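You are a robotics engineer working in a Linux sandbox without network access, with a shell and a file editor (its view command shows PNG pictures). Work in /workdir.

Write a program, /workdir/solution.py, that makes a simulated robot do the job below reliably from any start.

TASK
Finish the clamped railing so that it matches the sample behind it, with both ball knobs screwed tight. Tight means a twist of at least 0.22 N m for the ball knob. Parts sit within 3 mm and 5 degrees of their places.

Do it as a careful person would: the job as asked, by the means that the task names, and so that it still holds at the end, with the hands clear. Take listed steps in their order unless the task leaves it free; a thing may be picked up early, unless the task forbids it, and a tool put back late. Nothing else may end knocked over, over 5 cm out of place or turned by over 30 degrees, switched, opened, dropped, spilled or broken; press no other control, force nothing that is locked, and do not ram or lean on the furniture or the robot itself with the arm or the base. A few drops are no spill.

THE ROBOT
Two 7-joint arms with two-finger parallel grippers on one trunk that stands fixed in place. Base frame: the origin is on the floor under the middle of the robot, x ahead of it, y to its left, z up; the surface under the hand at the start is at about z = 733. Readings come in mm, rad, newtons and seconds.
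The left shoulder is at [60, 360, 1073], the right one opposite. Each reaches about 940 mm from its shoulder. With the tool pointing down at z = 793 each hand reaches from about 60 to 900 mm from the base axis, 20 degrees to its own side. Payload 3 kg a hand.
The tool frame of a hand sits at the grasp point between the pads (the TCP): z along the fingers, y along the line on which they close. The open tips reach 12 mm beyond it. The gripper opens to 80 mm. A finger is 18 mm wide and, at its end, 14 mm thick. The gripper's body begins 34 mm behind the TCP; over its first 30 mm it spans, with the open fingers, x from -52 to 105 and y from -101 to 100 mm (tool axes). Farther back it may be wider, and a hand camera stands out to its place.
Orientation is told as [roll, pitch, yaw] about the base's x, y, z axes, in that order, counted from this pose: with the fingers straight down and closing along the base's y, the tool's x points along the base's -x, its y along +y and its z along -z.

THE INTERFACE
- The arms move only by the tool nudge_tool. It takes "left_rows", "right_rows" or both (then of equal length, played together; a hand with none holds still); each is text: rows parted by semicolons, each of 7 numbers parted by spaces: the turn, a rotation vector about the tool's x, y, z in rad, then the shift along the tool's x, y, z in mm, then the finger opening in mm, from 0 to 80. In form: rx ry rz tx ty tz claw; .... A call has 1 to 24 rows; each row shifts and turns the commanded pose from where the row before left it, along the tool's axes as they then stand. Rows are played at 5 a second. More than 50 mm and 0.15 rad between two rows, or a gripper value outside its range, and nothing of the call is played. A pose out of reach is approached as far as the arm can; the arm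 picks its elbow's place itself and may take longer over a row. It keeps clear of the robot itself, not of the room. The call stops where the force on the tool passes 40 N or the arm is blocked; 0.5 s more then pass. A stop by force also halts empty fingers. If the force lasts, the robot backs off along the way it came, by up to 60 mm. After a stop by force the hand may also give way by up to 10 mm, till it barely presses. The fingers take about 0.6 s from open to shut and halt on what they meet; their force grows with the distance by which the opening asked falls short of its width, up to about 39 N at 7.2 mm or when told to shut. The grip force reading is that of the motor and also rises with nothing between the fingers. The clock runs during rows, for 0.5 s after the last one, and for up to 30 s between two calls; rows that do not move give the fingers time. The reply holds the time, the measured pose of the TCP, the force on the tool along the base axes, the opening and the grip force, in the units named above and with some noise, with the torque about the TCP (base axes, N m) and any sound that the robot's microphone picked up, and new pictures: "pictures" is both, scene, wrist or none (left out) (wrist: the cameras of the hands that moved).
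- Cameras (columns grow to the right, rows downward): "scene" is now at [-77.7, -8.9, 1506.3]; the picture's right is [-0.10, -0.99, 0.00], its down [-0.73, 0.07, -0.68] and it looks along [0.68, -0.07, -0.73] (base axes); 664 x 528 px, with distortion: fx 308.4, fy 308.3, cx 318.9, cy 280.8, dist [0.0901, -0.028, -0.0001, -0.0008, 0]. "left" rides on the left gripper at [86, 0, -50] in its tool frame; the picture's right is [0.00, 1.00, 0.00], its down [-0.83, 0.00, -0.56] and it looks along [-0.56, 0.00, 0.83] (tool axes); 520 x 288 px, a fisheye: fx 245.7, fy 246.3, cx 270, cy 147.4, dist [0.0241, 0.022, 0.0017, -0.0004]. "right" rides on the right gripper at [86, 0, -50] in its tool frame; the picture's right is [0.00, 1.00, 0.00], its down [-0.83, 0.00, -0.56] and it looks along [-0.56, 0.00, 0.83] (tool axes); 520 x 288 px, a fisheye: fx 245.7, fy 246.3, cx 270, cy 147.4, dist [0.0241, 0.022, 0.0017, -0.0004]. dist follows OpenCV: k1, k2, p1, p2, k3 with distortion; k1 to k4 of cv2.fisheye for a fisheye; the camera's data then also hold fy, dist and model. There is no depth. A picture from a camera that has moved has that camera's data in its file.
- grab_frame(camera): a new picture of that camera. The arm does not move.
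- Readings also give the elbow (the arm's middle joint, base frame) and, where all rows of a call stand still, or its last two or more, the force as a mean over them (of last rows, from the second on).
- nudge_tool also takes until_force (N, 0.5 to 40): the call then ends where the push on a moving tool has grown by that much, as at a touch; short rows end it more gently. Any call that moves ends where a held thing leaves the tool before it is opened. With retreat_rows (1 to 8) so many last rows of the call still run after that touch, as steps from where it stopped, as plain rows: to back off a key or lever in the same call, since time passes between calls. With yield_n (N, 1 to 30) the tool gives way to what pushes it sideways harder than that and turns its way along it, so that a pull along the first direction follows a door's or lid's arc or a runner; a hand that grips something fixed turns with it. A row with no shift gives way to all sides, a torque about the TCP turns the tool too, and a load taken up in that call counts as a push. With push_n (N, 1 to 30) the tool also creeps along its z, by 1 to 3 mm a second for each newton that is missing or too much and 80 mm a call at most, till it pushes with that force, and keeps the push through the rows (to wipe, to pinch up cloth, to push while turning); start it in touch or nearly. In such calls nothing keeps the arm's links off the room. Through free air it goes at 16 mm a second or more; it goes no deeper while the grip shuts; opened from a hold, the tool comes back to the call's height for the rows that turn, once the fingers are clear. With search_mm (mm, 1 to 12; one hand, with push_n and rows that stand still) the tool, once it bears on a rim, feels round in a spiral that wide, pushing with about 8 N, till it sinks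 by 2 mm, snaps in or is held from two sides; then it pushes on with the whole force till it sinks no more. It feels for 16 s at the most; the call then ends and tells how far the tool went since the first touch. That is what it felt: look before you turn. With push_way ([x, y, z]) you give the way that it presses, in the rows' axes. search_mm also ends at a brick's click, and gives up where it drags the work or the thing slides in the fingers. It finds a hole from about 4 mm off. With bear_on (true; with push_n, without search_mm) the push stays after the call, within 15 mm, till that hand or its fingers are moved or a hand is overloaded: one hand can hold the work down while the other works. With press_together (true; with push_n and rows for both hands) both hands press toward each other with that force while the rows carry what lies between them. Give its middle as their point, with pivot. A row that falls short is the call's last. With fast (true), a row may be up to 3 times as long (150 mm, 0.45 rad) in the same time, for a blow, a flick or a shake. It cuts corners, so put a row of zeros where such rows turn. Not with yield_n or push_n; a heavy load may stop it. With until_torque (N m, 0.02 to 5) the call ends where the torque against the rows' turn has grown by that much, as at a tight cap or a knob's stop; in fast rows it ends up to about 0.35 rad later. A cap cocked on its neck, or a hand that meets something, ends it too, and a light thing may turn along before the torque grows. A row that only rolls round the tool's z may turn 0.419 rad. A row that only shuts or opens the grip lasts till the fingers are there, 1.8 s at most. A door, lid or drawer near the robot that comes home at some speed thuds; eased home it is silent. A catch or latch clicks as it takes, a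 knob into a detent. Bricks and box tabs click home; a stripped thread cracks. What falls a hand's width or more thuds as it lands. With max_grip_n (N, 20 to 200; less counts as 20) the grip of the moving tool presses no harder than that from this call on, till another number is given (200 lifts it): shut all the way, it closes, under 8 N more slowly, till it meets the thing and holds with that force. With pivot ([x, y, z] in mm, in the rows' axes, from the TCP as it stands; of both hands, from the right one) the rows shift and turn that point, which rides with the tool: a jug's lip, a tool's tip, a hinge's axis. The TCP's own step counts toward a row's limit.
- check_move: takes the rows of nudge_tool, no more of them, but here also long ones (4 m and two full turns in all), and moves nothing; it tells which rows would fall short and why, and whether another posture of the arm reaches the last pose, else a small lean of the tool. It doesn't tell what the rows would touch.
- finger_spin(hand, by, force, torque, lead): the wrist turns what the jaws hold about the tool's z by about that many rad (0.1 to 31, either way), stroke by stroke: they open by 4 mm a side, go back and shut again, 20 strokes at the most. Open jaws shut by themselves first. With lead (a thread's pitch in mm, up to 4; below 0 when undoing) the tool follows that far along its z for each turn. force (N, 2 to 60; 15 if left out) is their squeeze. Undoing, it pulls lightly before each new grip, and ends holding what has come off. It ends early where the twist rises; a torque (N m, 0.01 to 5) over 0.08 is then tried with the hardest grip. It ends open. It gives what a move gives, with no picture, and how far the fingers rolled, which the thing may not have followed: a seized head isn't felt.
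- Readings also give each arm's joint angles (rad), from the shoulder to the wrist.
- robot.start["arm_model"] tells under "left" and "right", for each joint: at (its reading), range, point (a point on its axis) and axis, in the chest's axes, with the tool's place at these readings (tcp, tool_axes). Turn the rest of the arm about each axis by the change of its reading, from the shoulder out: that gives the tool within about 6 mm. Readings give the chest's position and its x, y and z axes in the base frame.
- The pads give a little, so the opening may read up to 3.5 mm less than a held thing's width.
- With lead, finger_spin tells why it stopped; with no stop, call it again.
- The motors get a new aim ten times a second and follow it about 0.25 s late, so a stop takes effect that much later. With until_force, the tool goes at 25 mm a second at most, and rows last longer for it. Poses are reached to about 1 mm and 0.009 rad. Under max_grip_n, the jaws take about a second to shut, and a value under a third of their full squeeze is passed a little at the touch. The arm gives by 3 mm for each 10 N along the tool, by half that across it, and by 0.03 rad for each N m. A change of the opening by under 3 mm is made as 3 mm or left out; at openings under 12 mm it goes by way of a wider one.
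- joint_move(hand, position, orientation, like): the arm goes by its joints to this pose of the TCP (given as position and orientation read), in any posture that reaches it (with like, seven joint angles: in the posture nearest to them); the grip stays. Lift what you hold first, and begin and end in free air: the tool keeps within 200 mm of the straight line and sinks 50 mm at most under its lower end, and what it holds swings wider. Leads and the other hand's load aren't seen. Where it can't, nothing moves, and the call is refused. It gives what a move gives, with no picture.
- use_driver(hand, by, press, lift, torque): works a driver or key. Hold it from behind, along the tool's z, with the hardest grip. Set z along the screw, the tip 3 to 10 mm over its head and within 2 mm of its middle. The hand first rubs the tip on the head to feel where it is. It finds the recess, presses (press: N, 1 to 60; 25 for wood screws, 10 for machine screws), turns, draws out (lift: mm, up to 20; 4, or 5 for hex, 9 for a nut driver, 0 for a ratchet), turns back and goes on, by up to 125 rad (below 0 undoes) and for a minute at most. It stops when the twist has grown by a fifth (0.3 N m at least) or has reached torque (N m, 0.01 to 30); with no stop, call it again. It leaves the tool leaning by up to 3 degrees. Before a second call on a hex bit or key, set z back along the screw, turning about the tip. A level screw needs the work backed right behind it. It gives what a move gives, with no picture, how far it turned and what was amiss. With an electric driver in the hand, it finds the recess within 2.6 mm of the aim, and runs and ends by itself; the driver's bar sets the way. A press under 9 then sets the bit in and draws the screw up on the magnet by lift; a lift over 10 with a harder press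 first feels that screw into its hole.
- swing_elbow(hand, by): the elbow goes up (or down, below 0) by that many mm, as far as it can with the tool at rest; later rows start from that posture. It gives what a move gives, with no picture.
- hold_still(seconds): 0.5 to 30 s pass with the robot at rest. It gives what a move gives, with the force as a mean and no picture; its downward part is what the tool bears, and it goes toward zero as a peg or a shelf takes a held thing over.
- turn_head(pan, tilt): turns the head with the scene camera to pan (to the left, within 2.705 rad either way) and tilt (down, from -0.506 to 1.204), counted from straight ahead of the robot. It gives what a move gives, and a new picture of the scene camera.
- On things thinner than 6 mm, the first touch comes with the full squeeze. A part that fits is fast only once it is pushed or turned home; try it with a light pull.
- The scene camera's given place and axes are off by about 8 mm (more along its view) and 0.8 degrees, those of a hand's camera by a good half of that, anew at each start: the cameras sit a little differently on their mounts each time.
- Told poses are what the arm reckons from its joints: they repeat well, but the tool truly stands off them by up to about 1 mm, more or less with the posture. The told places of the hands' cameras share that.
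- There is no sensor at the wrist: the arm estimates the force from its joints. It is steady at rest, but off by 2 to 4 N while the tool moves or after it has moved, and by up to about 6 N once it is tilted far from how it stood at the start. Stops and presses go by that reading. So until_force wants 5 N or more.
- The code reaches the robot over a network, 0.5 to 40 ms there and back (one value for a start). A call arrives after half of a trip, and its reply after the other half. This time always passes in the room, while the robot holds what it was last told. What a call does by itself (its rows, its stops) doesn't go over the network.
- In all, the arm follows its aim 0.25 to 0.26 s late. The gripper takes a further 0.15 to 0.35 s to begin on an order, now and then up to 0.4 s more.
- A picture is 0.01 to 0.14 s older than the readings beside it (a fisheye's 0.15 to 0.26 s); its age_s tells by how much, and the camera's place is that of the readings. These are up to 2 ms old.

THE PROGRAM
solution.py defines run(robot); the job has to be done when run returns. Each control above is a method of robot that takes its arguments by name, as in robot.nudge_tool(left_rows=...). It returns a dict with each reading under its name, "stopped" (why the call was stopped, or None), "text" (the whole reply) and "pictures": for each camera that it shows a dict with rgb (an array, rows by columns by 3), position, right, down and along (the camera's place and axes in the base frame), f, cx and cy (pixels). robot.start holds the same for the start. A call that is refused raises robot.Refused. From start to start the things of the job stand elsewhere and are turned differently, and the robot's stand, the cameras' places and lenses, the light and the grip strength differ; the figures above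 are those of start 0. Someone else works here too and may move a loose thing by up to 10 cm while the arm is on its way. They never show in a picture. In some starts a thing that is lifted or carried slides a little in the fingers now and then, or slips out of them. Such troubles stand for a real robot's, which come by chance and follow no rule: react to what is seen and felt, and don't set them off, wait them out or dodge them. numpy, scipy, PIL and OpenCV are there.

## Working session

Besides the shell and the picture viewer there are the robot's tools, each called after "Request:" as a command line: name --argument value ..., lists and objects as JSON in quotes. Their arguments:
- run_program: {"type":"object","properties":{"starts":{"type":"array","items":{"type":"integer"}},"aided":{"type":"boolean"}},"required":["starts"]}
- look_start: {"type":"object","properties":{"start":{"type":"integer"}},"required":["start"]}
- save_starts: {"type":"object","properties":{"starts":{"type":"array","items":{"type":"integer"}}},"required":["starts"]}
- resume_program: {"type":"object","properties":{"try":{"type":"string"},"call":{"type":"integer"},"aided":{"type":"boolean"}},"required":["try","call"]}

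Start 0 reads:
time_s: 0.0
left_position: [522.7, 144.8, 1105.2]
left_orientation: [-0.002, 0.0, 0.002]
left_contact_force: [0.0, 0.0, 0.0]
left_wrist_torque: [0.0, 0.0, 0.0]
left_gripper_width: 80.2
left_gripper_force: 0.0
left_joint angles: [0.344, -0.136, 0.087, 2.138, 0.014, 1.14, 0.428]
left_elbow: [94.1, 340.0, 1397.0]
right_position: [529.6, -214.7, 1131.3]
right_orientation: [0.0, -0.002, 0.0]
right_contact_force: [0.0, 0.0, 0.0]
right_wrist_torque: [0.0, 0.0, 0.0]
right_gripper_width: 80.2
right_gripper_force: 0.2
right_joint angles: [0.175, -0.209, 0.117, 2.147, 0.024, 1.203, 0.281]
right_elbow: [72.2, -348.0, 1398.9]
chest position: [0.2, -0.1, 1072.8]
chest axes: [[1.0, 0.0, 0.0], [0.0, 1.0, 0.0], [0.0, 0.0, 1.0]]
head pan, tilt: [-0.103, 0.822]
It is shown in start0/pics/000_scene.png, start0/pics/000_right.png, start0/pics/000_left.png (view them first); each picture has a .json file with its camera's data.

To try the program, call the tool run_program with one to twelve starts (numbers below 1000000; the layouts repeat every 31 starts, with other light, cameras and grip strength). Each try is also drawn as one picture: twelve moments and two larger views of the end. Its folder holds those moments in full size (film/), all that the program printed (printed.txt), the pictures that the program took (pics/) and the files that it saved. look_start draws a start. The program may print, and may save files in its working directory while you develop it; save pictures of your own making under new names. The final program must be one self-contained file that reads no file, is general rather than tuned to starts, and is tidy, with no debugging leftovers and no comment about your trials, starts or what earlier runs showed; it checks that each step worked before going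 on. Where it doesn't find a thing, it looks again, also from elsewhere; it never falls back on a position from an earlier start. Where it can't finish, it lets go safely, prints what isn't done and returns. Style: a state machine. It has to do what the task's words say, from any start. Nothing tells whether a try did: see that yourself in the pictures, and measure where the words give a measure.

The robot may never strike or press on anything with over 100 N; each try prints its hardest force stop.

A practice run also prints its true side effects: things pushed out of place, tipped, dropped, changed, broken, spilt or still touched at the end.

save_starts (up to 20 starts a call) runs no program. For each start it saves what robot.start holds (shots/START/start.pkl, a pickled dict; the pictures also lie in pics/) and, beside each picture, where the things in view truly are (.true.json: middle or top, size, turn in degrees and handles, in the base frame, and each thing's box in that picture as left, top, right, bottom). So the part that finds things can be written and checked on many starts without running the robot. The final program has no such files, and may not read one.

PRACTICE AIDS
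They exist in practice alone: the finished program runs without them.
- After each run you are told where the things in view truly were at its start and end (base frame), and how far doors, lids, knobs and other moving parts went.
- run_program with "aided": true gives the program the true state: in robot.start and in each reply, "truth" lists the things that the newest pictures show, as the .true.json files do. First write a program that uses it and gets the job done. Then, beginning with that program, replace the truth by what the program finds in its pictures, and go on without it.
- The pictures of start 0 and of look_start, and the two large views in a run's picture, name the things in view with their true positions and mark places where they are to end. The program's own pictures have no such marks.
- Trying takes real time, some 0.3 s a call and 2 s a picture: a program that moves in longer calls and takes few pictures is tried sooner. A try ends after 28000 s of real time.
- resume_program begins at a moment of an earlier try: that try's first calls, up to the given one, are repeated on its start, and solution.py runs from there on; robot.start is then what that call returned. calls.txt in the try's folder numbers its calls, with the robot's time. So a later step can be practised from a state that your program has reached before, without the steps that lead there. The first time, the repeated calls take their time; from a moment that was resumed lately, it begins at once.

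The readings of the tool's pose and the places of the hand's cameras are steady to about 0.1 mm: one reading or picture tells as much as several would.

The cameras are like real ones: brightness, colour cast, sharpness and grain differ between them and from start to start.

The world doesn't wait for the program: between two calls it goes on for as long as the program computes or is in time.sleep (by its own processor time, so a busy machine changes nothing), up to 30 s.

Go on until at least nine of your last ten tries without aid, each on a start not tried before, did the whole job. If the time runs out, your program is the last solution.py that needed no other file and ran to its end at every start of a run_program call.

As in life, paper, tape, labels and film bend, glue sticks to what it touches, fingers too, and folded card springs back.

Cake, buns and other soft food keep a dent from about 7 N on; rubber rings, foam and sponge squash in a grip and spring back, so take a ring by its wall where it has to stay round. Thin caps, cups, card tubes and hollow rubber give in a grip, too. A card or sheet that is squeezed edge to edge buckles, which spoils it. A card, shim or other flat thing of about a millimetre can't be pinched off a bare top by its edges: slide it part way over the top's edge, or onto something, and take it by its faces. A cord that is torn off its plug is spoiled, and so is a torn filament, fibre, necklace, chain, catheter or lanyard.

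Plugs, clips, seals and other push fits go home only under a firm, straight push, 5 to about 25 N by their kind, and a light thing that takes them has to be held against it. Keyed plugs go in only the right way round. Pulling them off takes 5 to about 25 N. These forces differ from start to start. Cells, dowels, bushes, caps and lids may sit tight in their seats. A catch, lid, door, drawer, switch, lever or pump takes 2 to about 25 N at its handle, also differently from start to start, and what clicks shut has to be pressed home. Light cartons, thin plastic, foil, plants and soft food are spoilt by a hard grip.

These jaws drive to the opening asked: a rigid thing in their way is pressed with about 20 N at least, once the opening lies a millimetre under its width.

```bash
cd /workdir; ls -laR . | head -50; for f in start0/pics/*.json; do echo $f; cat $f; echo; done; nproc; free -g; python3 -c "import cv2, scipy, numpy; print(cv2.__version__, scipy.__version__, numpy.__version__)"; python3 --version
```

```text
.:
total 16
drwxr-xr-x  4 agent agent 4096 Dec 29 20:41 .
drwxr-xr-x 22 root  root  4096 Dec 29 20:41 ..
drwxr-xr-x  2 agent agent 4096 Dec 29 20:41 pics
drwxr-xr-x  3 agent agent 4096 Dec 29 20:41 start0

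./pics:
total 8
drwxr-xr-x 2 agent agent 4096 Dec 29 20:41 .
drwxr-xr-x 4 agent agent 4096 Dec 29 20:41 ..

./start0:
total 12
drwxr-xr-x 3 agent agent 4096 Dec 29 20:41 .
drwxr-xr-x 4 agent agent 4096 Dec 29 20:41 ..
drwxr-xr-x 2 agent agent 4096 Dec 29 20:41 pics

./start0/pics:
total 940
drwxr-xr-x 2 agent agent   4096 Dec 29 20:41 .
drwxr-xr-x 3 agent agent   4096 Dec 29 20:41 ..
-rw-r--r-- 1 agent agent    268 Jan  1  1970 000_left.json
-rw-r--r-- 1 agent agent 223632 Jan  1  1970 000_left.png
-rw-r--r-- 1 agent agent    270 Jan  1  1970 000_right.json
-rw-r--r-- 1 agent agent 227062 Jan  1  1970 000_right.png
-rw-r--r-- 1 agent agent    273 Jan  1  1970 000_scene.json
-rw-r--r-- 1 agent agent 486817 Jan  1  1970 000_scene.png
start0/pics/000_left.json
{"position": [435.9, 144.9, 1156.7], "right": [-0.0025, 1.0, -0.0011], "down": [0.8259, 0.0027, 0.5639], "along": [0.5639, 0.0006, -0.8259], "f": 245.7, "cx": 270.0, "cy": 147.4, "fy": 246.3, "dist": [0.0241, 0.022, 0.0017, -0.0004], "model": "fisheye", "age_s": 0.22}
start0/pics/000_right.json
{"position": [444.4, -214.4, 1182.1], "right": [0.0004, 1.0, -0.0009], "down": [0.8252, 0.0002, 0.5648], "along": [0.5648, -0.0009, -0.8252], "f": 245.7, "cx": 270.0, "cy": 147.4, "fy": 246.3, "dist": [0.0241, 0.022, 0.0017, -0.0004], "model": "fisheye", "age_s": 0.185}
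start0/pics/000_scene.json
{"position": [-77.7, -8.9, 1506.3], "right": [-0.1023, -0.9947, 0.0], "down": [-0.7291, 0.075, -0.6802], "along": [0.6767, -0.0696, -0.733], "f": 308.4, "cx": 318.9, "cy": 280.8, "fy": 308.3, "dist": [0.0901, -0.028, -0.0001, -0.0008, 0], "model": "radial", "age_s": 0.041}
2
               total        used        free      shared  buff/cache   available
Mem:               3           0           3           0           0           3
Swap:              0           0           0
4.12.0 1.16.1 2.3.5
Python 3.13.15
```

View /workdir/start0/pics/000_scene.png

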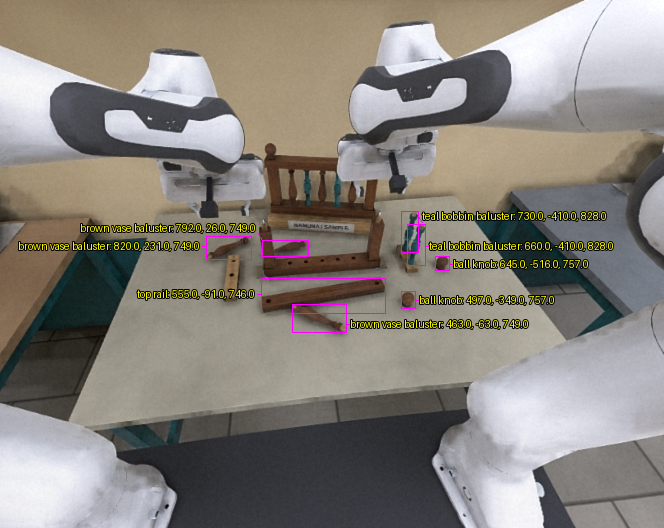

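View /workdir/start0/pics/000_right.png

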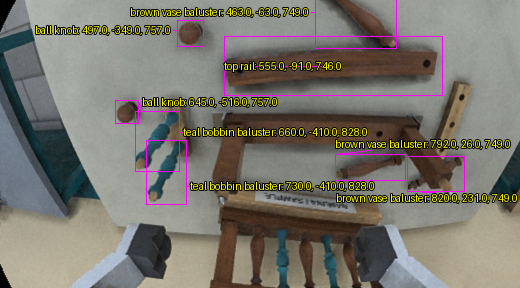

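View /workdir/start0/pics/000_left.png

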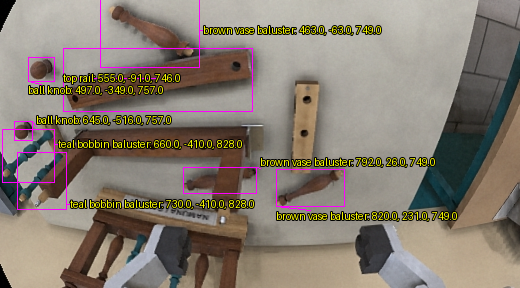

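Request:
save_starts --starts '[0,1,2,3,4,5,6,7,8,9,10,11,12,13,14,15,16,17,18,19]'

```text
shots/0: start.pkl, pics/000_scene.true.json, pics/000_right.true.json, pics/000_left.true.json
shots/1: start.pkl, pics/000_scene.true.json, pics/000_right.true.json, pics/000_left.true.json
shots/2: start.pkl, pics/000_scene.true.json, pics/000_right.true.json, pics/000_left.true.json
shots/3: start.pkl, pics/000_scene.true.json, pics/000_right.true.json, pics/000_left.true.json
shots/4: start.pkl, pics/000_scene.true.json, pics/000_right.true.json, pics/000_left.true.json
shots/5: start.pkl, pics/000_scene.true.json, pics/000_right.true.json, pics/000_left.true.json
shots/6: start.pkl, pics/000_scene.true.json, pics/000_right.true.json, pics/000_left.true.json
shots/7: start.pkl, pics/000_scene.true.json, pics/000_right.true.json, pics/000_left.true.json
shots/8: start.pkl, pics/000_scene.true.json, pics/000_right.true.json, pics/000_left.true.json
shots/9: start.pkl, pics/000_scene.true.json, pics/000_right.true.json, pics/000_left.true.json
shots/10: start.pkl, pics/000_scene.true.json, pics/000_right.true.json, pics/000_left.true.json
shots/11: start.pkl, pics/000_scene.true.json, pics/000_right.true.json, pics/000_left.true.json
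shots/12: start.pkl, pics/000_scene.true.json, pics/000_right.true.json, pics/000_left.true.json
shots/13: start.pkl, pics/000_scene.true.json, pics/000_right.true.json, pics/000_left.true.json
shots/14: start.pkl, pics/000_scene.true.json, pics/000_right.true.json, pics/000_left.true.json
shots/15: start.pkl, pics/000_scene.true.json, pics/000_right.true.json, pics/000_left.true.json
shots/16: start.pkl, pics/000_scene.true.json, pics/000_right.true.json, pics/000_left.true.json
shots/17: start.pkl, pics/000_scene.true.json, pics/000_right.true.json, pics/000_left.true.json
shots/18: start.pkl, pics/000_scene.true.json, pics/000_right.true.json, pics/000_left.true.json
shots/19: start.pkl, pics/000_scene.true.json, pics/000_right.true.json, pics/000_left.true.json
```

Request:
look_start --start 1

```text
time_s: 0.0
left_position: [509.6, 236.6, 1171.8]
left_orientation: [0.0, -0.002, 0.0]
left_contact_force: [0.0, 0.0, 0.0]
left_wrist_torque: [0.0, 0.0, 0.0]
left_gripper_width: 79.9
left_gripper_force: 0.0
left_joint angles: [0.105, -0.302, 0.145, 2.133, 0.044, 1.307, 0.23]
left_elbow: [43.1, 350.2, 1398.8]
right_position: [517.5, -141.2, 1096.1]
right_orientation: [0.0, 0.0, -0.002]
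right_contact_force: [0.0, 0.0, 0.0]
right_wrist_torque: [0.0, 0.0, 0.0]
right_gripper_width: 79.9
right_gripper_force: 0.1
right_joint angles: [0.36, -0.14, 0.084, 2.162, 0.012, 1.117, 0.436]
right_elbow: [93.1, -339.9, 1396.9]
chest position: [0.2, -0.0, 1073.0]
chest axes: [[1.0, -0.0002, 0.0], [0.0002, 1.0, 0.0], [0.0, 0.0, 1.0]]
head pan, tilt: [-0.072, 0.815]
pictures: runs/002_start1/pics/000_scene.png, runs/002_start1/pics/000_right.png, runs/002_start1/pics/000_left.png
```

```bash
cd /workdir; ls shots/0 shots/0/pics; cat shots/0/pics/000_scene.true.json; echo; python3 -c "
import pickle
d=pickle.load(open('shots/0/start.pkl','rb'))
for k,v in d.items():
    if k=='pictures':
        for c,p in v.items(): print(c,{a:(b if a!='rgb' else b.shape) for a,b in p.items()})
    else: print(k,repr(v))
"
```

```text
shots/0:
pics
start.pkl

shots/0/pics:
000_left.json
000_left.png
000_left.true.json
000_right.json
000_right.png
000_right.true.json
000_scene.json
000_scene.png
000_scene.true.json
{"time_s": 0.0, "things": [{"name": "brown vase baluster", "centre": [463.0, -63.0, 749.0], "size": [34.0, 34.0, 178.0], "yaw": -34.0, "tilt": 92, "foot_top_z": [726.0, 771.0], "box": [292, 304, 346, 332]}, {"name": "teal bobbin baluster", "centre": [660.0, -410.0, 828.0], "size": [28.0, 28.0, 178.0], "yaw": -90.0, "tilt": 0, "foot_top_z": [739.0, 917.0], "box": [407, 224, 425, 265]}, {"name": "brown vase baluster", "centre": [792.0, 26.0, 749.0], "size": [34.0, 34.0, 178.0], "yaw": -166.0, "tilt": 92, "foot_top_z": [726.0, 771.0], "box": [262, 240, 308, 256]}, {"name": "teal bobbin baluster", "centre": [730.0, -410.0, 828.0], "size": [28.0, 28.0, 178.0], "yaw": -90.0, "tilt": 0, "foot_top_z": [739.0, 917.0], "box": [401, 211, 418, 252]}, {"name": "brown vase baluster", "centre":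 [820.0, 231.0, 749.0], "size": [34.0, 34.0, 178.0], "yaw": 36.0, "tilt": 92, "foot_top_z": [726.0, 771.0], "box": [206, 236, 251, 259]}, {"name": "top rail", "centre": [555.0, -91.0, 746.0], "size": [400.0, 46.0, 26.0], "yaw": -84.0, "tilt": 0, "foot_top_z": [733.0, 759.0], "box": [261, 278, 385, 313]}, {"name": "ball knob", "centre": [497.0, -349.0, 757.0], "size": [40.0, 40.0, 48.0], "yaw": -84.0, "tilt": 0, "foot_top_z": [733.0, 781.0], "box": [401, 291, 415, 308]}, {"name": "ball knob", "centre": [645.0, -516.0, 757.0], "size": [40.0, 40.0, 48.0], "yaw": -97.0, "tilt": 0, "foot_top_z": [733.0, 781.0], "box": [435, 256, 449, 270]}]}
stopped None
text 'time_s: 0.0\nleft_position: [522.7, 144.8, 1105.2]\nleft_orientation: [-0.002, 0.0, 0.002]\nleft_contact_force: [0.0, 0.0, 0.0]\nleft_wrist_torque: [0.0, 0.0, 0.0]\nleft_gripper_width: 80.2\nleft_gripper_force: 0.0\nleft_joint angles: [0.344, -0.136, 0.087, 2.138, 0.014, 1.14, 0.428]\nleft_elbow: [94.1, 340.0, 1397.0]\nright_position: [529.6, -214.7, 1131.3]\nright_orientation: [0.0, -0.002, 0.0]\nright_contact_force: [0.0, 0.0, 0.0]\nright_wrist_torque: [0.0, 0.0, 0.0]\nright_gripper_width: 80.2\nright_gripper_force: 0.2\nright_joint angles: [0.175, -0.209, 0.117, 2.147, 0.024, 1.203, 0.281]\nright_elbow: [72.2, -348.0, 1398.9]\nchest position: [0.2, -0.1, 1072.8]\nchest axes: [[1.0, 0.0, 0.0], [0.0, 1.0, 0.0], [0.0, 0.0, 1.0]]\nhead pan, tilt: [-0.103, 0.822]'
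time_s 0.0
left_position [522.7, 144.8, 1105.2]
left_orientation [-0.002, 0.0, 0.002]
left_contact_force [0.0, 0.0, 0.0]
left_wrist_torque [0.0, 0.0, 0.0]
left_gripper_width 80.2
left_gripper_force 0.0
left_joint angles [0.344, -0.136, 0.087, 2.138, 0.014, 1.14, 0.428]
left_elbow [94.1, 340.0, 1397.0]
right_position [529.6, -214.7, 1131.3]
right_orientation [0.0, -0.002, 0.0]
right_contact_force [0.0, 0.0, 0.0]
right_wrist_torque [0.0, 0.0, 0.0]
right_gripper_width 80.2
right_gripper_force 0.2
right_joint angles [0.175, -0.209, 0.117, 2.147, 0.024, 1.203, 0.281]
right_elbow [72.2, -348.0, 1398.9]
chest position [0.2, -0.1, 1072.8]
chest axes [[1.0, 0.0, 0.0], [0.0, 1.0, 0.0], [0.0, 0.0, 1.0]]
head pan, tilt [-0.103, 0.822]
scene {'position': array([ -77.7,   -8.9, 1506.3]), 'right': array([-0.1023, -0.9947,  0.    ]), 'down': array([-0.7291,  0.075 , -0.6802]), 'along': array([ 0.6767, -0.0696, -0.733 ]), 'f': 308.4, 'cx': 318.9, 'cy': 280.8, 'fy': 308.3, 'dist': array([ 0.0901, -0.028 , -0.0001, -0.0008,  0.    ]), 'model': 'radial', 'age_s': 0.041, 'rgb': (528, 664, 3)}
right {'position': array([ 444.4, -214.4, 1182.1]), 'right': array([ 4.e-04,  1.e+00, -9.e-04]), 'down': array([8.252e-01, 2.000e-04, 5.648e-01]), 'along': array([ 0.5648, -0.0009, -0.8252]), 'f': 245.7, 'cx': 270.0, 'cy': 147.4, 'fy': 246.3, 'dist': array([ 0.0241,  0.022 ,  0.0017, -0.0004]), 'model': 'fisheye', 'age_s': 0.185, 'rgb': (288, 520, 3)}
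left {'position': array([ 435.9,  144.9, 1156.7]), 'right': array([-0.0025,  1.    , -0.0011]), 'down': array([0.8259, 0.0027, 0.5639]), 'along': array([ 5.639e-01,  6.000e-04, -8.259e-01]), 'f': 245.7, 'cx': 270.0, 'cy': 147.4, 'fy': 246.3, 'dist': array([ 0.0241,  0.022 ,  0.0017, -0.0004]), 'model': 'fisheye', 'age_s': 0.22, 'rgb': (288, 520, 3)}
arm_model {'left': {'at': [0.34348, -0.13701, 0.08796, 2.13716, 0.01431, 1.14005, 0.42708], 'range': [[-2.86234, 2.86234], [-1.72788, 1.72788], [-2.86234, 2.86234], [0.10472, 3.03687], [-2.86234, 2.86234], [-0.57596, 3.12414], [-3.64774, 2.07694]], 'point': [[60.0, 360.0, 0.0], [60.0, 360.0, 0.0], [19.4, 374.5, 313.0], [93.6, 340.3, 324.3], [442.4, 181.2, 239.2], [442.4, 181.2, 239.2], [522.7, 144.8, 132.3]], 'axis': [[0.0, 0.0, -1.0], [0.3367, 0.9416, 0.0], [0.1286, -0.046, -0.9906], [0.4174, 0.9086, 0.012], [-0.8281, 0.3749, 0.4168], [0.412, 0.9112, -0.001], [-0.0003, 0.0012, 1.0]], 'slides': [False, False, False, False, False, False, False], 'tcp': [522.7, 144.6, 32.3], 'tool_axes': [[-1.0, -0.0024, -0.0003], [-0.0024, 1.0, -0.0012], [0.0003, -0.0012, -1.0]]}, 'right': {'at': [0.17523, -0.20979, 0.11624, 2.14641, 0.02461, 1.20236, 0.28065], 'range': [[-2.86234, 2.86234], [-1.72788, 1.72788], [-2.86234, 2.86234], [0.10472, 3.03687], [-2.86234, 2.86234], [-0.57596, 3.12414], [-3.64774, 2.07694]], 'point': [[60.0, -360.0, 0.0], [60.0, -360.0, 0.0], [-4.8, -371.5, 309.1], [72.5, -348.1, 326.1], [444.8, -238.9, 265.3], [444.8, -238.9, 265.3], [529.5, -214.7, 158.4]], 'axis': [[0.0, 0.0, 1.0], [-0.1743, 0.9847, 0.0], [-0.2051, -0.0363, 0.9781], [-0.2849, 0.9583, -0.0242], [0.8971, 0.2576, -0.3589], [-0.2765, 0.961, -0.0012], [0.0016, -0.0008, -1.0]], 'slides': [False, False, False, False, False, False, False], 'tcp': [529.7, -214.8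, 58.4], 'tool_axes': [[-1.0, 0.0006, -0.0016], [0.0006, 1.0, -0.0008], [0.0016, -0.0008, -1.0]]}}
```

View /workdir/runs/002_start1/pics/000_scene.png

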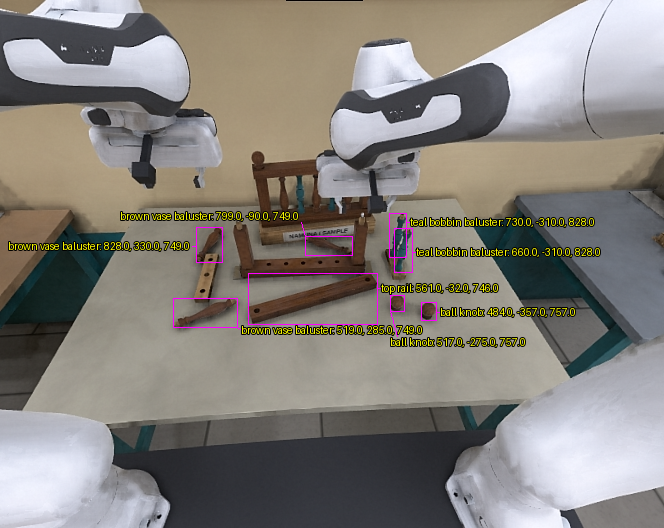

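Request:
save_starts --starts '[20,21,22,23,24,25,26,27,28,29,30]'

```text
shots/20: start.pkl, pics/000_scene.true.json, pics/000_right.true.json, pics/000_left.true.json
shots/21: start.pkl, pics/000_scene.true.json, pics/000_right.true.json, pics/000_left.true.json
shots/22: start.pkl, pics/000_scene.true.json, pics/000_right.true.json, pics/000_left.true.json
shots/23: start.pkl, pics/000_scene.true.json, pics/000_right.true.json, pics/000_left.true.json
shots/24: start.pkl, pics/000_scene.true.json, pics/000_right.true.json, pics/000_left.true.json
shots/25: start.pkl, pics/000_scene.true.json, pics/000_right.true.json, pics/000_left.true.json
shots/26: start.pkl, pics/000_scene.true.json, pics/000_right.true.json, pics/000_left.true.json
shots/27: start.pkl, pics/000_scene.true.json, pics/000_right.true.json, pics/000_left.true.json
shots/28: start.pkl, pics/000_scene.true.json, pics/000_right.true.json, pics/000_left.true.json
shots/29: start.pkl, pics/000_scene.true.json, pics/000_right.true.json, pics/000_left.true.json
shots/30: start.pkl, pics/000_scene.true.json, pics/000_right.true.json, pics/000_left.true.json
```

```bash
cd /workdir; mkdir -p dev; cat > dev/mont.py <<'E'
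import cv2, numpy as np, pickle, json
ims=[]
for s in range(31):
    d=pickle.load(open(f'shots/{s}/start.pkl','rb'))
    im=d['pictures']['scene']['rgb'][110:370,130:530,::-1].copy()
    im=cv2.resize(im,None,fx=1.25,fy=1.25,interpolation=cv2.INTER_CUBIC)
    cv2.putText(im,str(s),(5,20),0,0.7,(0,0,255),2)
    ims.append(im)
ims.append(ims[0]*0)
for k in range(2):
    rows=[np.hstack(ims[k*16+r*4:k*16+r*4+4]) for r in range(4)]
    cv2.imwrite(f'dev/m{k}.png',np.vstack(rows))
for s in range(31):
    t=json.load(open(f'shots/{s}/pics/000_scene.true.json'))
    print(s,' | '.join(f"{x['name'][:5]}{x['name'][5:11].strip()[:3]} {x['centre'][0]:.0f},{x['centre'][1]:.0f},{x['centre'][2]:.0f} y{x['yaw']:.0f} t{x['tilt']}" for x in t['things']))
S=set()
for s in range(31):
    t=json.load(open(f'shots/{s}/pics/000_scene.true.json'))
    for x in t['things']: S.add((x['name'],tuple(x['size'])))
print(S)
E
python3 dev/mont.py
```

```text
0 brownvas 463,-63,749 y-34 t92 | teal bob 660,-410,828 y-90 t0 | brownvas 792,26,749 y-166 t92 | teal bob 730,-410,828 y-90 t0 | brownvas 820,231,749 y36 t92 | top rail 555,-91,746 y-84 t0 | ball kno 497,-349,757 y-84 t0 | ball kno 645,-516,757 y-97 t0
1 brownvas 828,330,749 y-107 t92 | teal bob 660,-310,828 y-90 t0 | brownvas 519,285,749 y-155 t92 | teal bob 730,-310,828 y-90 t0 | brownvas 799,-90,749 y-19 t92 | top rail 561,-32,746 y-73 t0 | ball kno 517,-275,757 y-87 t0 | ball kno 484,-357,757 y-65 t0
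2 brownvas 573,61,749 y-162 t92 | teal bob 760,-410,828 y-90 t0 | brownvas 654,141,749 y63 t92 | teal bob 830,-410,828 y-90 t0 | brownvas 785,309,749 y-146 t92 | top rail 644,-100,746 y-91 t0 | ball kno 581,-359,757 y12 t0 | ball kno 620,-459,757 y-52 t0
3 brownvas 695,-42,749 y178 t92 | teal bob 710,-460,828 y-90 t0 | brownvas 871,199,749 y-97 t92 | teal bob 780,-460,828 y-90 t0 | brownvas 635,227,749 y121 t92 | top rail 564,-154,746 y77 t0 | ball kno 571,-432,757 y-98 t0 | ball kno 479,-417,757 y-75 t0
4 brownvas 523,227,749 y82 t92 | teal bob 660,-310,828 y-90 t0 | brownvas 735,-25,749 y-177 t92 | teal bob 730,-310,828 y-90 t0 | brownvas 418,82,749 y142 t92 | top rail 578,-30,746 y-89 t0 | ball kno 467,-188,757 y-71 t0 | ball kno 508,-294,757 y-133 t0
5 brownvas 682,-89,760 y-23 t79 | teal bob 760,-360,828 y-90 t0 | brownvas 774,359,749 y-102 t92 | teal bob 830,-360,828 y-90 t0 | brownvas 624,261,749 y-139 t92 | top rail 634,-42,746 y-92 t0 | ball kno 557,-203,757 y75 t0 | ball kno 582,-339,757 y-63 t0
6 brownvas 790,386,749 y42 t92 | teal bob 660,-310,828 y-90 t0 | brownvas 756,-22,749 y20 t92 | teal bob 730,-310,828 y-90 t0 | brownvas 735,382,749 y57 t92 | top rail 508,23,746 y63 t0 | ball kno 548,-236,757 y175 t0 | ball kno 468,-360,757 y-20 t0
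7 brownvas 840,272,749 y-17 t92 | teal bob 660,-210,828 y-90 t0 | brownvas 837,372,749 y146 t92 | teal bob 730,-210,828 y-90 t0 | brownvas 497,384,749 y20 t92 | top rail 498,105,746 y-121 t0 | ball kno 571,-143,757 y-158 t0 | ball kno 547,-246,757 y-80 t0
8 brownvas 641,12,749 y92 t92 | teal bob 710,-560,828 y-90 t0 | brownvas 849,-32,749 y63 t92 | teal bob 780,-560,828 y-90 t0 | brownvas 843,-255,749 y8 t92 | top rail 595,-256,746 y-108 t0 | ball kno 557,-508,757 y-108 t0 | ball kno 588,-599,757 y-131 t0
9 brownvas 501,292,749 y-103 t92 | teal bob 660,-260,828 y-90 t0 | brownvas 814,128,749 y-117 t92 | teal bob 730,-260,828 y-90 t0 | brownvas 513,389,749 y-22 t92 | top rail 564,33,746 y75 t0 | ball kno 577,-241,757 y-94 t0 | ball kno 461,-260,757 y-87 t0
10 brownvas 626,177,749 y1 t92 | teal bob 660,-310,828 y-90 t0 | brownvas 823,57,749 y-55 t92 | teal bob 730,-310,828 y-90 t0 | brownvas 779,128,749 y-20 t92 | top rail 546,5,746 y-77 t0 | ball kno 543,-256,757 y-65 t0 | ball kno 553,-329,757 y48 t0
11 brownvas 835,125,749 y-168 t92 | teal bob 660,-310,828 y-90 t0 | brownvas 797,34,749 y28 t92 | teal bob 730,-310,828 y-90 t0 | brownvas 624,371,749 y85 t92 | top rail 553,17,746 y-92 t0 | ball kno 456,-242,757 y137 t0 | ball kno 470,-348,757 y-66 t0
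12 brownvas 611,202,749 y49 t92 | teal bob 710,-360,828 y-90 t0 | brownvas 795,56,749 y-172 t92 | teal bob 780,-360,828 y-90 t0 | brownvas 674,318,749 y-69 t92 | top rail 634,-59,746 y-90 t0 | ball kno 571,-305,757 y-115 t0 | ball kno 713,-440,757 y-105 t0
13 brownvas 645,-76,749 y176 t92 | teal bob 660,-360,828 y-90 t0 | brownvas 586,5,760 y117 t79 | teal bob 730,-360,828 y-90 t0 | brownvas 829,71,749 y-76 t92 | top rail 532,-81,746 y-90 t0 | ball kno 602,-305,757 y-113 t0 | ball kno 681,-458,757 y-68 t0
14 brownvas 492,131,749 y-83 t92 | teal bob 660,-410,828 y-90 t0 | brownvas 589,253,749 y-94 t92 | teal bob 730,-410,828 y-90 t0 | brownvas 712,311,749 y77 t92 | top rail 569,-82,746 y-85 t0 | ball kno 507,-347,757 y-107 t0 | ball kno 437,-428,757 y-121 t0
15 brownvas 774,22,749 y-26 t92 | teal bob 660,-410,828 y-90 t0 | brownvas 735,312,749 y-76 t92 | teal bob 730,-410,828 y-90 t0 | brownvas 633,-66,749 y176 t92 | top rail 511,-103,746 y-89 t0 | ball kno 447,-349,757 y-79 t0 | ball kno 510,-452,757 y-124 t0
16 brownvas 740,79,749 y177 t92 | teal bob 760,-310,828 y-90 t0 | brownvas 915,368,749 y-125 t92 | teal bob 830,-310,828 y-90 t0 | brownvas 699,247,749 y-73 t92 | top rail 675,0,746 y-90 t0 | ball kno 590,-185,757 y-124 t0 | ball kno 569,-352,757 y-73 t0
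17 brownvas 468,111,749 y138 t92 | teal bob 660,-410,828 y-90 t0 | brownvas 554,310,749 y92 t92 | teal bob 730,-410,828 y-90 t0 | brownvas 497,262,749 y-129 t92 | top rail 553,-96,746 y-95 t0 | ball kno 590,-368,757 y66 t0 | ball kno 521,-488,757 y12 t0
18 brownvas 617,81,749 y119 t92 | teal bob 660,-460,828 y-90 t0 | brownvas 541,211,749 y78 t92 | teal bob 730,-460,828 y-90 t0 | brownvas 626,246,749 y75 t92 | top rail 461,-85,746 y127 t0 | ball kno 454,-308,757 y64 t0 | ball kno 482,-418,757 y-113 t0 | finished 949,-163,892 y-106 t0
19 brownvas 596,156,749 y-90 t92 | teal bob 660,-510,828 y-90 t0 | brownvas 754,170,749 y-112 t92 | teal bob 730,-510,828 y-90 t0 | brownvas 796,26,749 y-127 t92 | top rail 511,-123,746 y65 t0 | ball kno 552,-367,757 y-6 t0 | ball kno 506,-434,757 y-146 t0
20 brownvas 811,-13,749 y-168 t92 | teal bob 710,-460,828 y-90 t0 | brownvas 727,109,749 y95 t92 | teal bob 780,-460,828 y-90 t0 | brownvas 734,255,749 y-78 t92 | top rail 613,-137,746 y-101 t0 | ball kno 505,-327,757 y-77 t0 | ball kno 584,-427,757 y-71 t0
21 brownvas 819,-222,749 y-64 t92 | teal bob 660,-710,828 y-90 t0 | brownvas 638,-215,749 y149 t92 | teal bob 730,-710,828 y-90 t0 | brownvas 814,-58,749 y51 t92 | top rail 532,-338,746 y-79 t0 | ball kno 424,-552,757 y60 t0 | ball kno 515,-787,757 y85 t0
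22 brownvas 756,82,749 y174 t92 | teal bob 660,-410,828 y-90 t0 | brownvas 826,183,749 y-142 t92 | teal bob 730,-410,828 y-90 t0 | brownvas 651,309,749 y-112 t92 | top rail 502,-119,746 y74 t0 | ball kno 511,-389,757 y-107 t0 | ball kno 522,-487,757 y-119 t0
23 brownvas 775,397,749 y-133 t92 | teal bob 660,-310,828 y-90 t0 | brownvas 659,410,749 y72 t92 | teal bob 730,-310,828 y-90 t0 | brownvas 806,85,749 y82 t92 | top rail 534,91,746 y-109 t0 | ball kno 519,-207,757 y-90 t0 | ball kno 590,-310,757 y-74 t0
24 brownvas 799,-102,749 y102 t92 | teal bob 710,-660,828 y-90 t0 | brownvas 570,-9,749 y-46 t92 | teal bob 780,-660,828 y-90 t0 | brownvas 805,-265,749 y-175 t92 | top rail 625,-326,746 y79 t0 | ball kno 549,-609,757 y-93 t0 | ball kno 623,-746,757 y24 t0
25 brownvas 728,306,749 y-48 t92 | teal bob 760,-410,828 y-90 t0 | brownvas 613,11,749 y174 t92 | teal bob 830,-410,828 y-90 t0 | brownvas 855,-22,749 y-12 t92 | top rail 699,-35,746 y-95 t0 | ball kno 577,-239,757 y-112 t0 | ball kno 632,-490,757 y-128 t0
26 brownvas 829,329,749 y-120 t92 | teal bob 660,-310,828 y-90 t0 | brownvas 572,81,760 y-24 t79 | teal bob 730,-310,828 y-90 t0 | brownvas 802,91,749 y173 t92 | top rail 526,-3,746 y-79 t0 | ball kno 572,-250,757 y-102 t0 | ball kno 655,-373,757 y-89 t0
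27 brownvas 668,274,749 y92 t92 | teal bob 710,-310,828 y-90 t0 | brownvas 508,210,749 y125 t92 | teal bob 780,-310,828 y-90 t0 | brownvas 811,18,749 y9 t92 | top rail 586,30,746 y-88 t0 | ball kno 616,-264,757 y-95 t0 | ball kno 601,-362,757 y-142 t0
28 brownvas 614,404,749 y63 t92 | teal bob 660,-310,828 y-90 t0 | brownvas 839,292,749 y-4 t92 | teal bob 730,-310,828 y-90 t0 | brownvas 640,4,749 y-180 t92 | top rail 566,61,746 y-90 t0 | ball kno 572,-275,757 y-82 t0 | ball kno 488,-270,757 y-106 t0
29 brownvas 741,201,749 y69 t92 | teal bob 660,-510,828 y-90 t0 | brownvas 768,-111,749 y28 t92 | teal bob 730,-510,828 y-90 t0 | brownvas 838,47,749 y165 t92 | top rail 542,-216,746 y-82 t0 | ball kno 538,-471,757 y-117 t0 | ball kno 588,-564,757 y-79 t0
30 brownvas 565,369,749 y-37 t92 | teal bob 660,-360,828 y-90 t0 | brownvas 834,298,749 y-151 t92 | teal bob 730,-360,828 y-90 t0 | brownvas 615,5,759 y-163 t79 | top rail 553,-19,746 y-85 t0 | ball kno 559,-345,757 y-51 t0 | ball kno 455,-405,757 y20 t0
{('finished railing sample', (420.0, 100.0, 318.0)), ('top rail', (400.0, 46.0, 26.0)), ('ball knob', (40.0, 40.0, 48.0)), ('teal bobbin baluster', (28.0, 28.0, 178.0)), ('brown vase baluster', (34.0, 34.0, 178.0))}
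```

View /workdir/dev/m0.png

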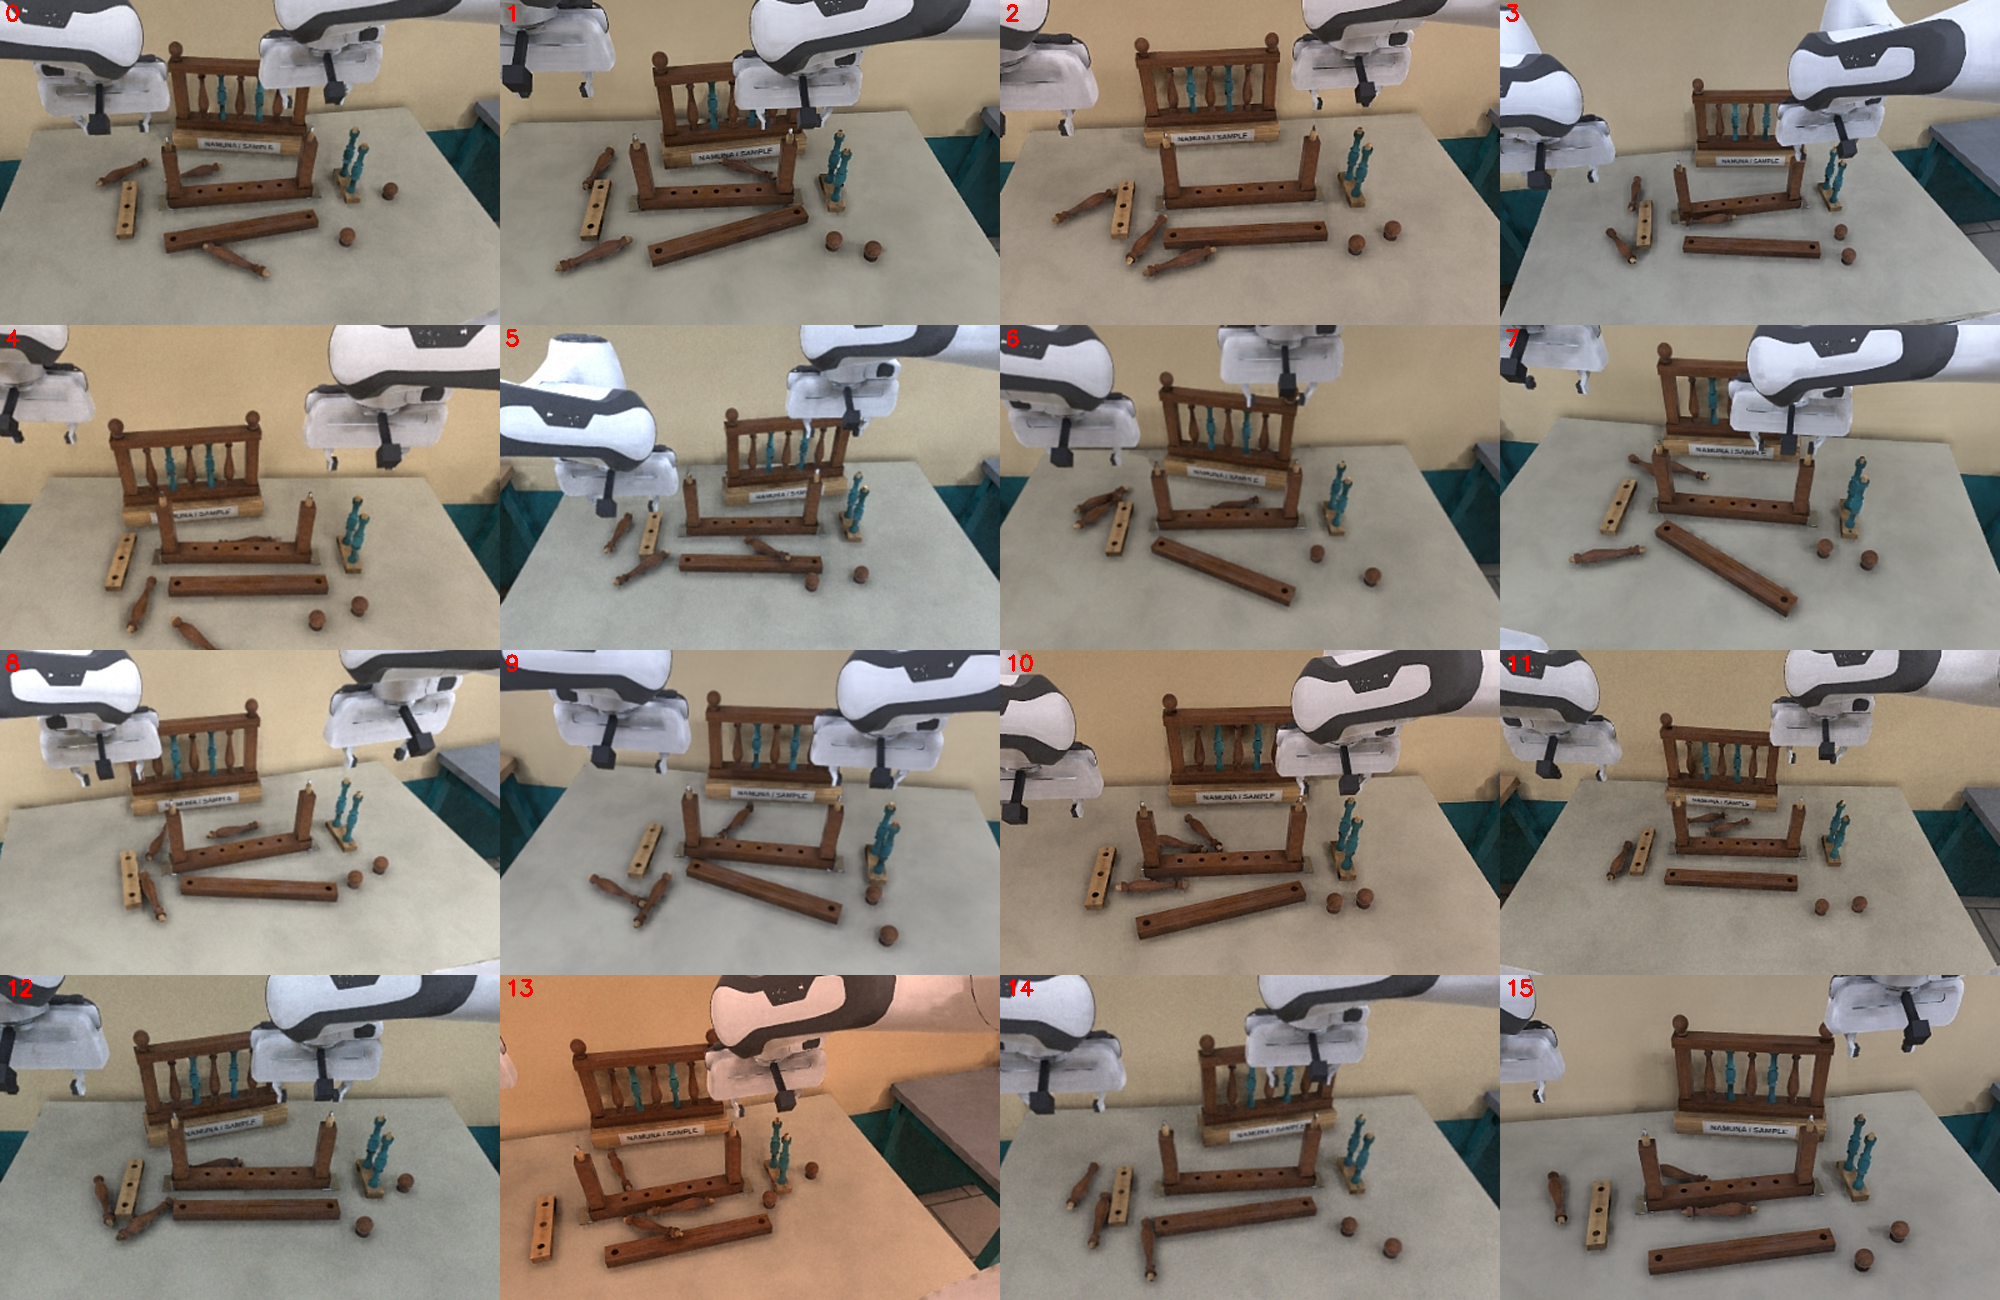

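View /workdir/dev/m1.png

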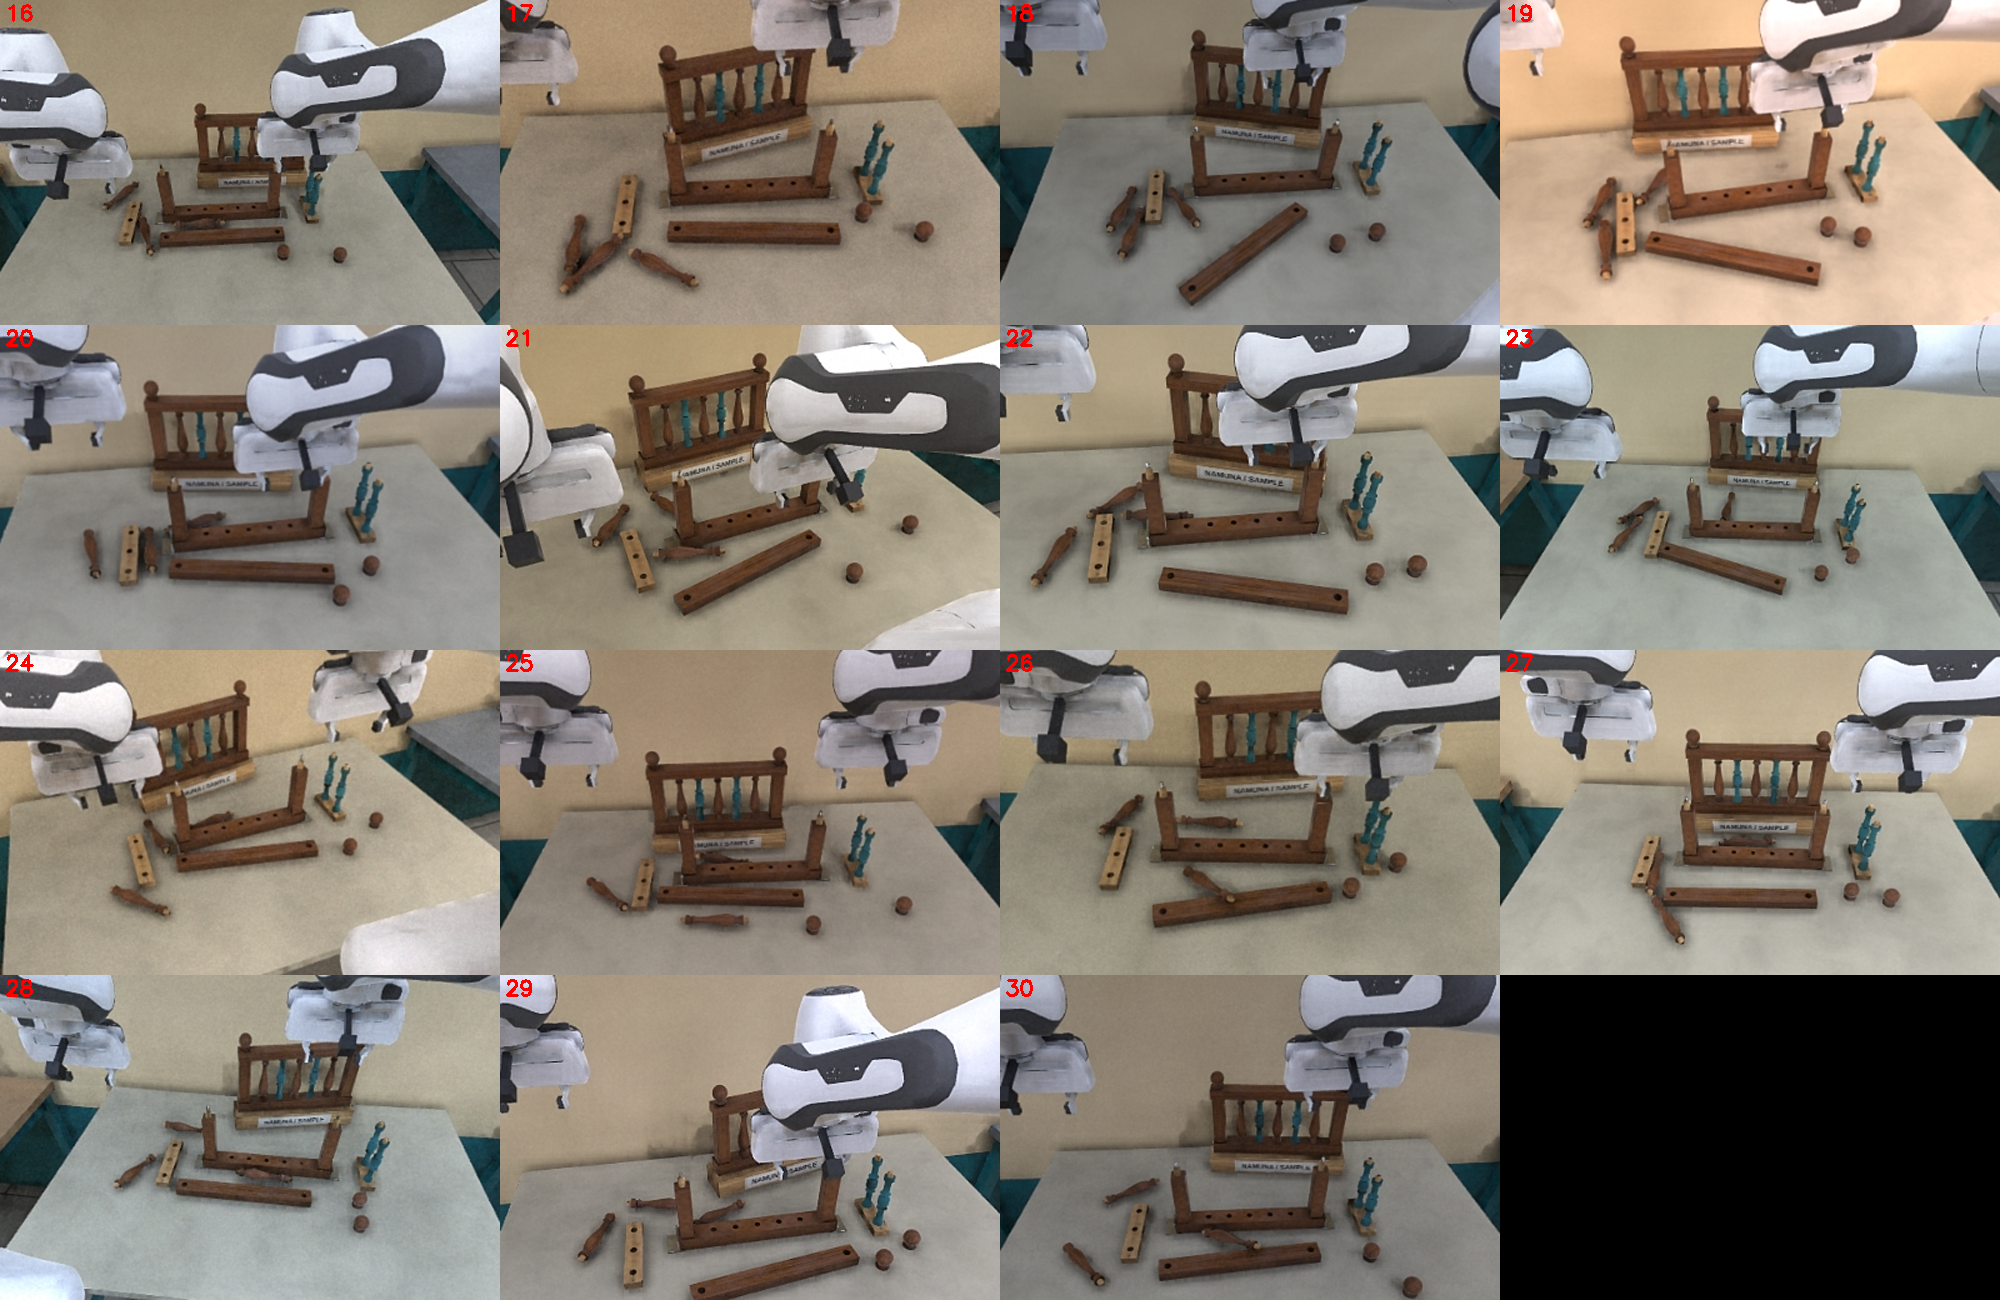

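```bash
cd /workdir; cat > dev/lib0.py <<'E'
import numpy as np, cv2, pickle, time
from scipy.spatial.transform import Rotation as Rot
R0=np.diag([-1.,1,-1])
def rpy2R(o): return Rot.from_euler('xyz',o).as_matrix()@R0
def R2rpy(R): return Rot.from_matrix(R@R0).as_euler('xyz')
def rv(v): return Rot.from_rotvec(v).as_matrix()
def Rz(a): return rv([0,0,a])
def Ry(a): return rv([0,a,0])
def Rx(a): return rv([a,0,0])
CAM=np.array([86,0,-50.]); ALONG=np.array([-0.56,0,0.83]); ALONG/=np.linalg.norm(ALONG)
class Rig:
    def __init__(s,robot):
        s.r=robot; s.last=robot.start; s.claw={h:80. for h in('left','right')}; s.n=0; s.log=[]
    def pose(s,h): return np.array(s.last[h+'_position'],float), rpy2R(s.last[h+'_orientation'])
    def rows(s,h,p1,R1,claw=None,step=40,astep=0.12):
        p,R=s.pose(h)
        if claw is not None: s.claw[h]=claw
        w=Rot.from_matrix(R.T@R1).as_rotvec()
        n=int(max(1,np.ceil(np.linalg.norm(p1-p)/step),np.ceil(np.linalg.norm(w)/astep)))
        out=[]
        for i in range(n):
            t=(R@rv(w*i/n)).T@(p1-p)/n
            out.append(' '.join(f'{x:.5f}' for x in [*(w/n),*t,s.claw[h]]))
        return out
    def move(s,h,p1,R1,claw=None,step=40,astep=0.12,**kw):
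        p1=np.array(p1,float)
        rows=s.rows(h,p1,R1,claw,step,astep)
        while rows:
            s.last=s.r.nudge_tool(**{h+'_rows':';'.join(rows[:24])},**kw); rows=rows[24:]
            if s.last['stopped']: print('STOP',s.last['stopped']); break
        p,R=s.pose(h)
        print(h,'at',p,'err',np.round(p-p1,1),np.round(Rot.from_matrix(R.T@R1).as_rotvec(),3),'q',s.last[h+'_joint angles'],'F',s.last[h+'_contact_force'],'w',s.last[h+'_gripper_width'],'t',s.last['time_s'])
        return s.last
    def shot(s,cam,tag=''):
        r=s.r.grab_frame(camera=cam)
        s.log.append((tag,cam,r)); pickle.dump(s.log,open('log.pkl','wb'))
        return r
    def look(s,h,target,dist,R,tag=''):
        p=np.array(target)-R@ALONG*dist-R@CAM
        s.move(h,p,R)
        return s.shot(h,tag)
E
cat dev/lib0.py > solution.py; cat >> solution.py <<'E'
def run(robot):
    g=Rig(robot)
    print(robot.start.get('truth'))
    r=g.move('left',[500,420,1150],R0); print(r['text']); print(r.keys())
    g.move('right',[500,-420,1150],R0)
    g.shot('scene','scene')
    g.look('right',[700,-100,780],330,Ry(0.3)@R0,'fix')
    g.look('right',[700,-100,765],200,Ry(0.0)@R0,'fixnear')
    g.move('right',[600,-100,1100],R0)
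    g.look('right',[700,-275,920],170,Ry(-0.3)@R0,'post')
    g.look('right',[660,-410,840],220,Ry(-0.5)@R0,'teal')
    g.look('right',[497,-349,757],140,Ry(0)@R0,'knob')
    g.move('right',[500,-300,1100],R0)
    g.look('right',[463,-63,749],180,Rz(0.6)@Ry(0.4)@R0,'brown')
    g.move('right',[600,-100,1100],R0)
    g.look('right',[950,-100,920],300,Ry(-0.6)@R0,'sample')
    g.move('right',[500,-420,1150],R0)
    g.look('left',[660,210,750],250,R0,'rack')
E
```

```text
(no output)
```

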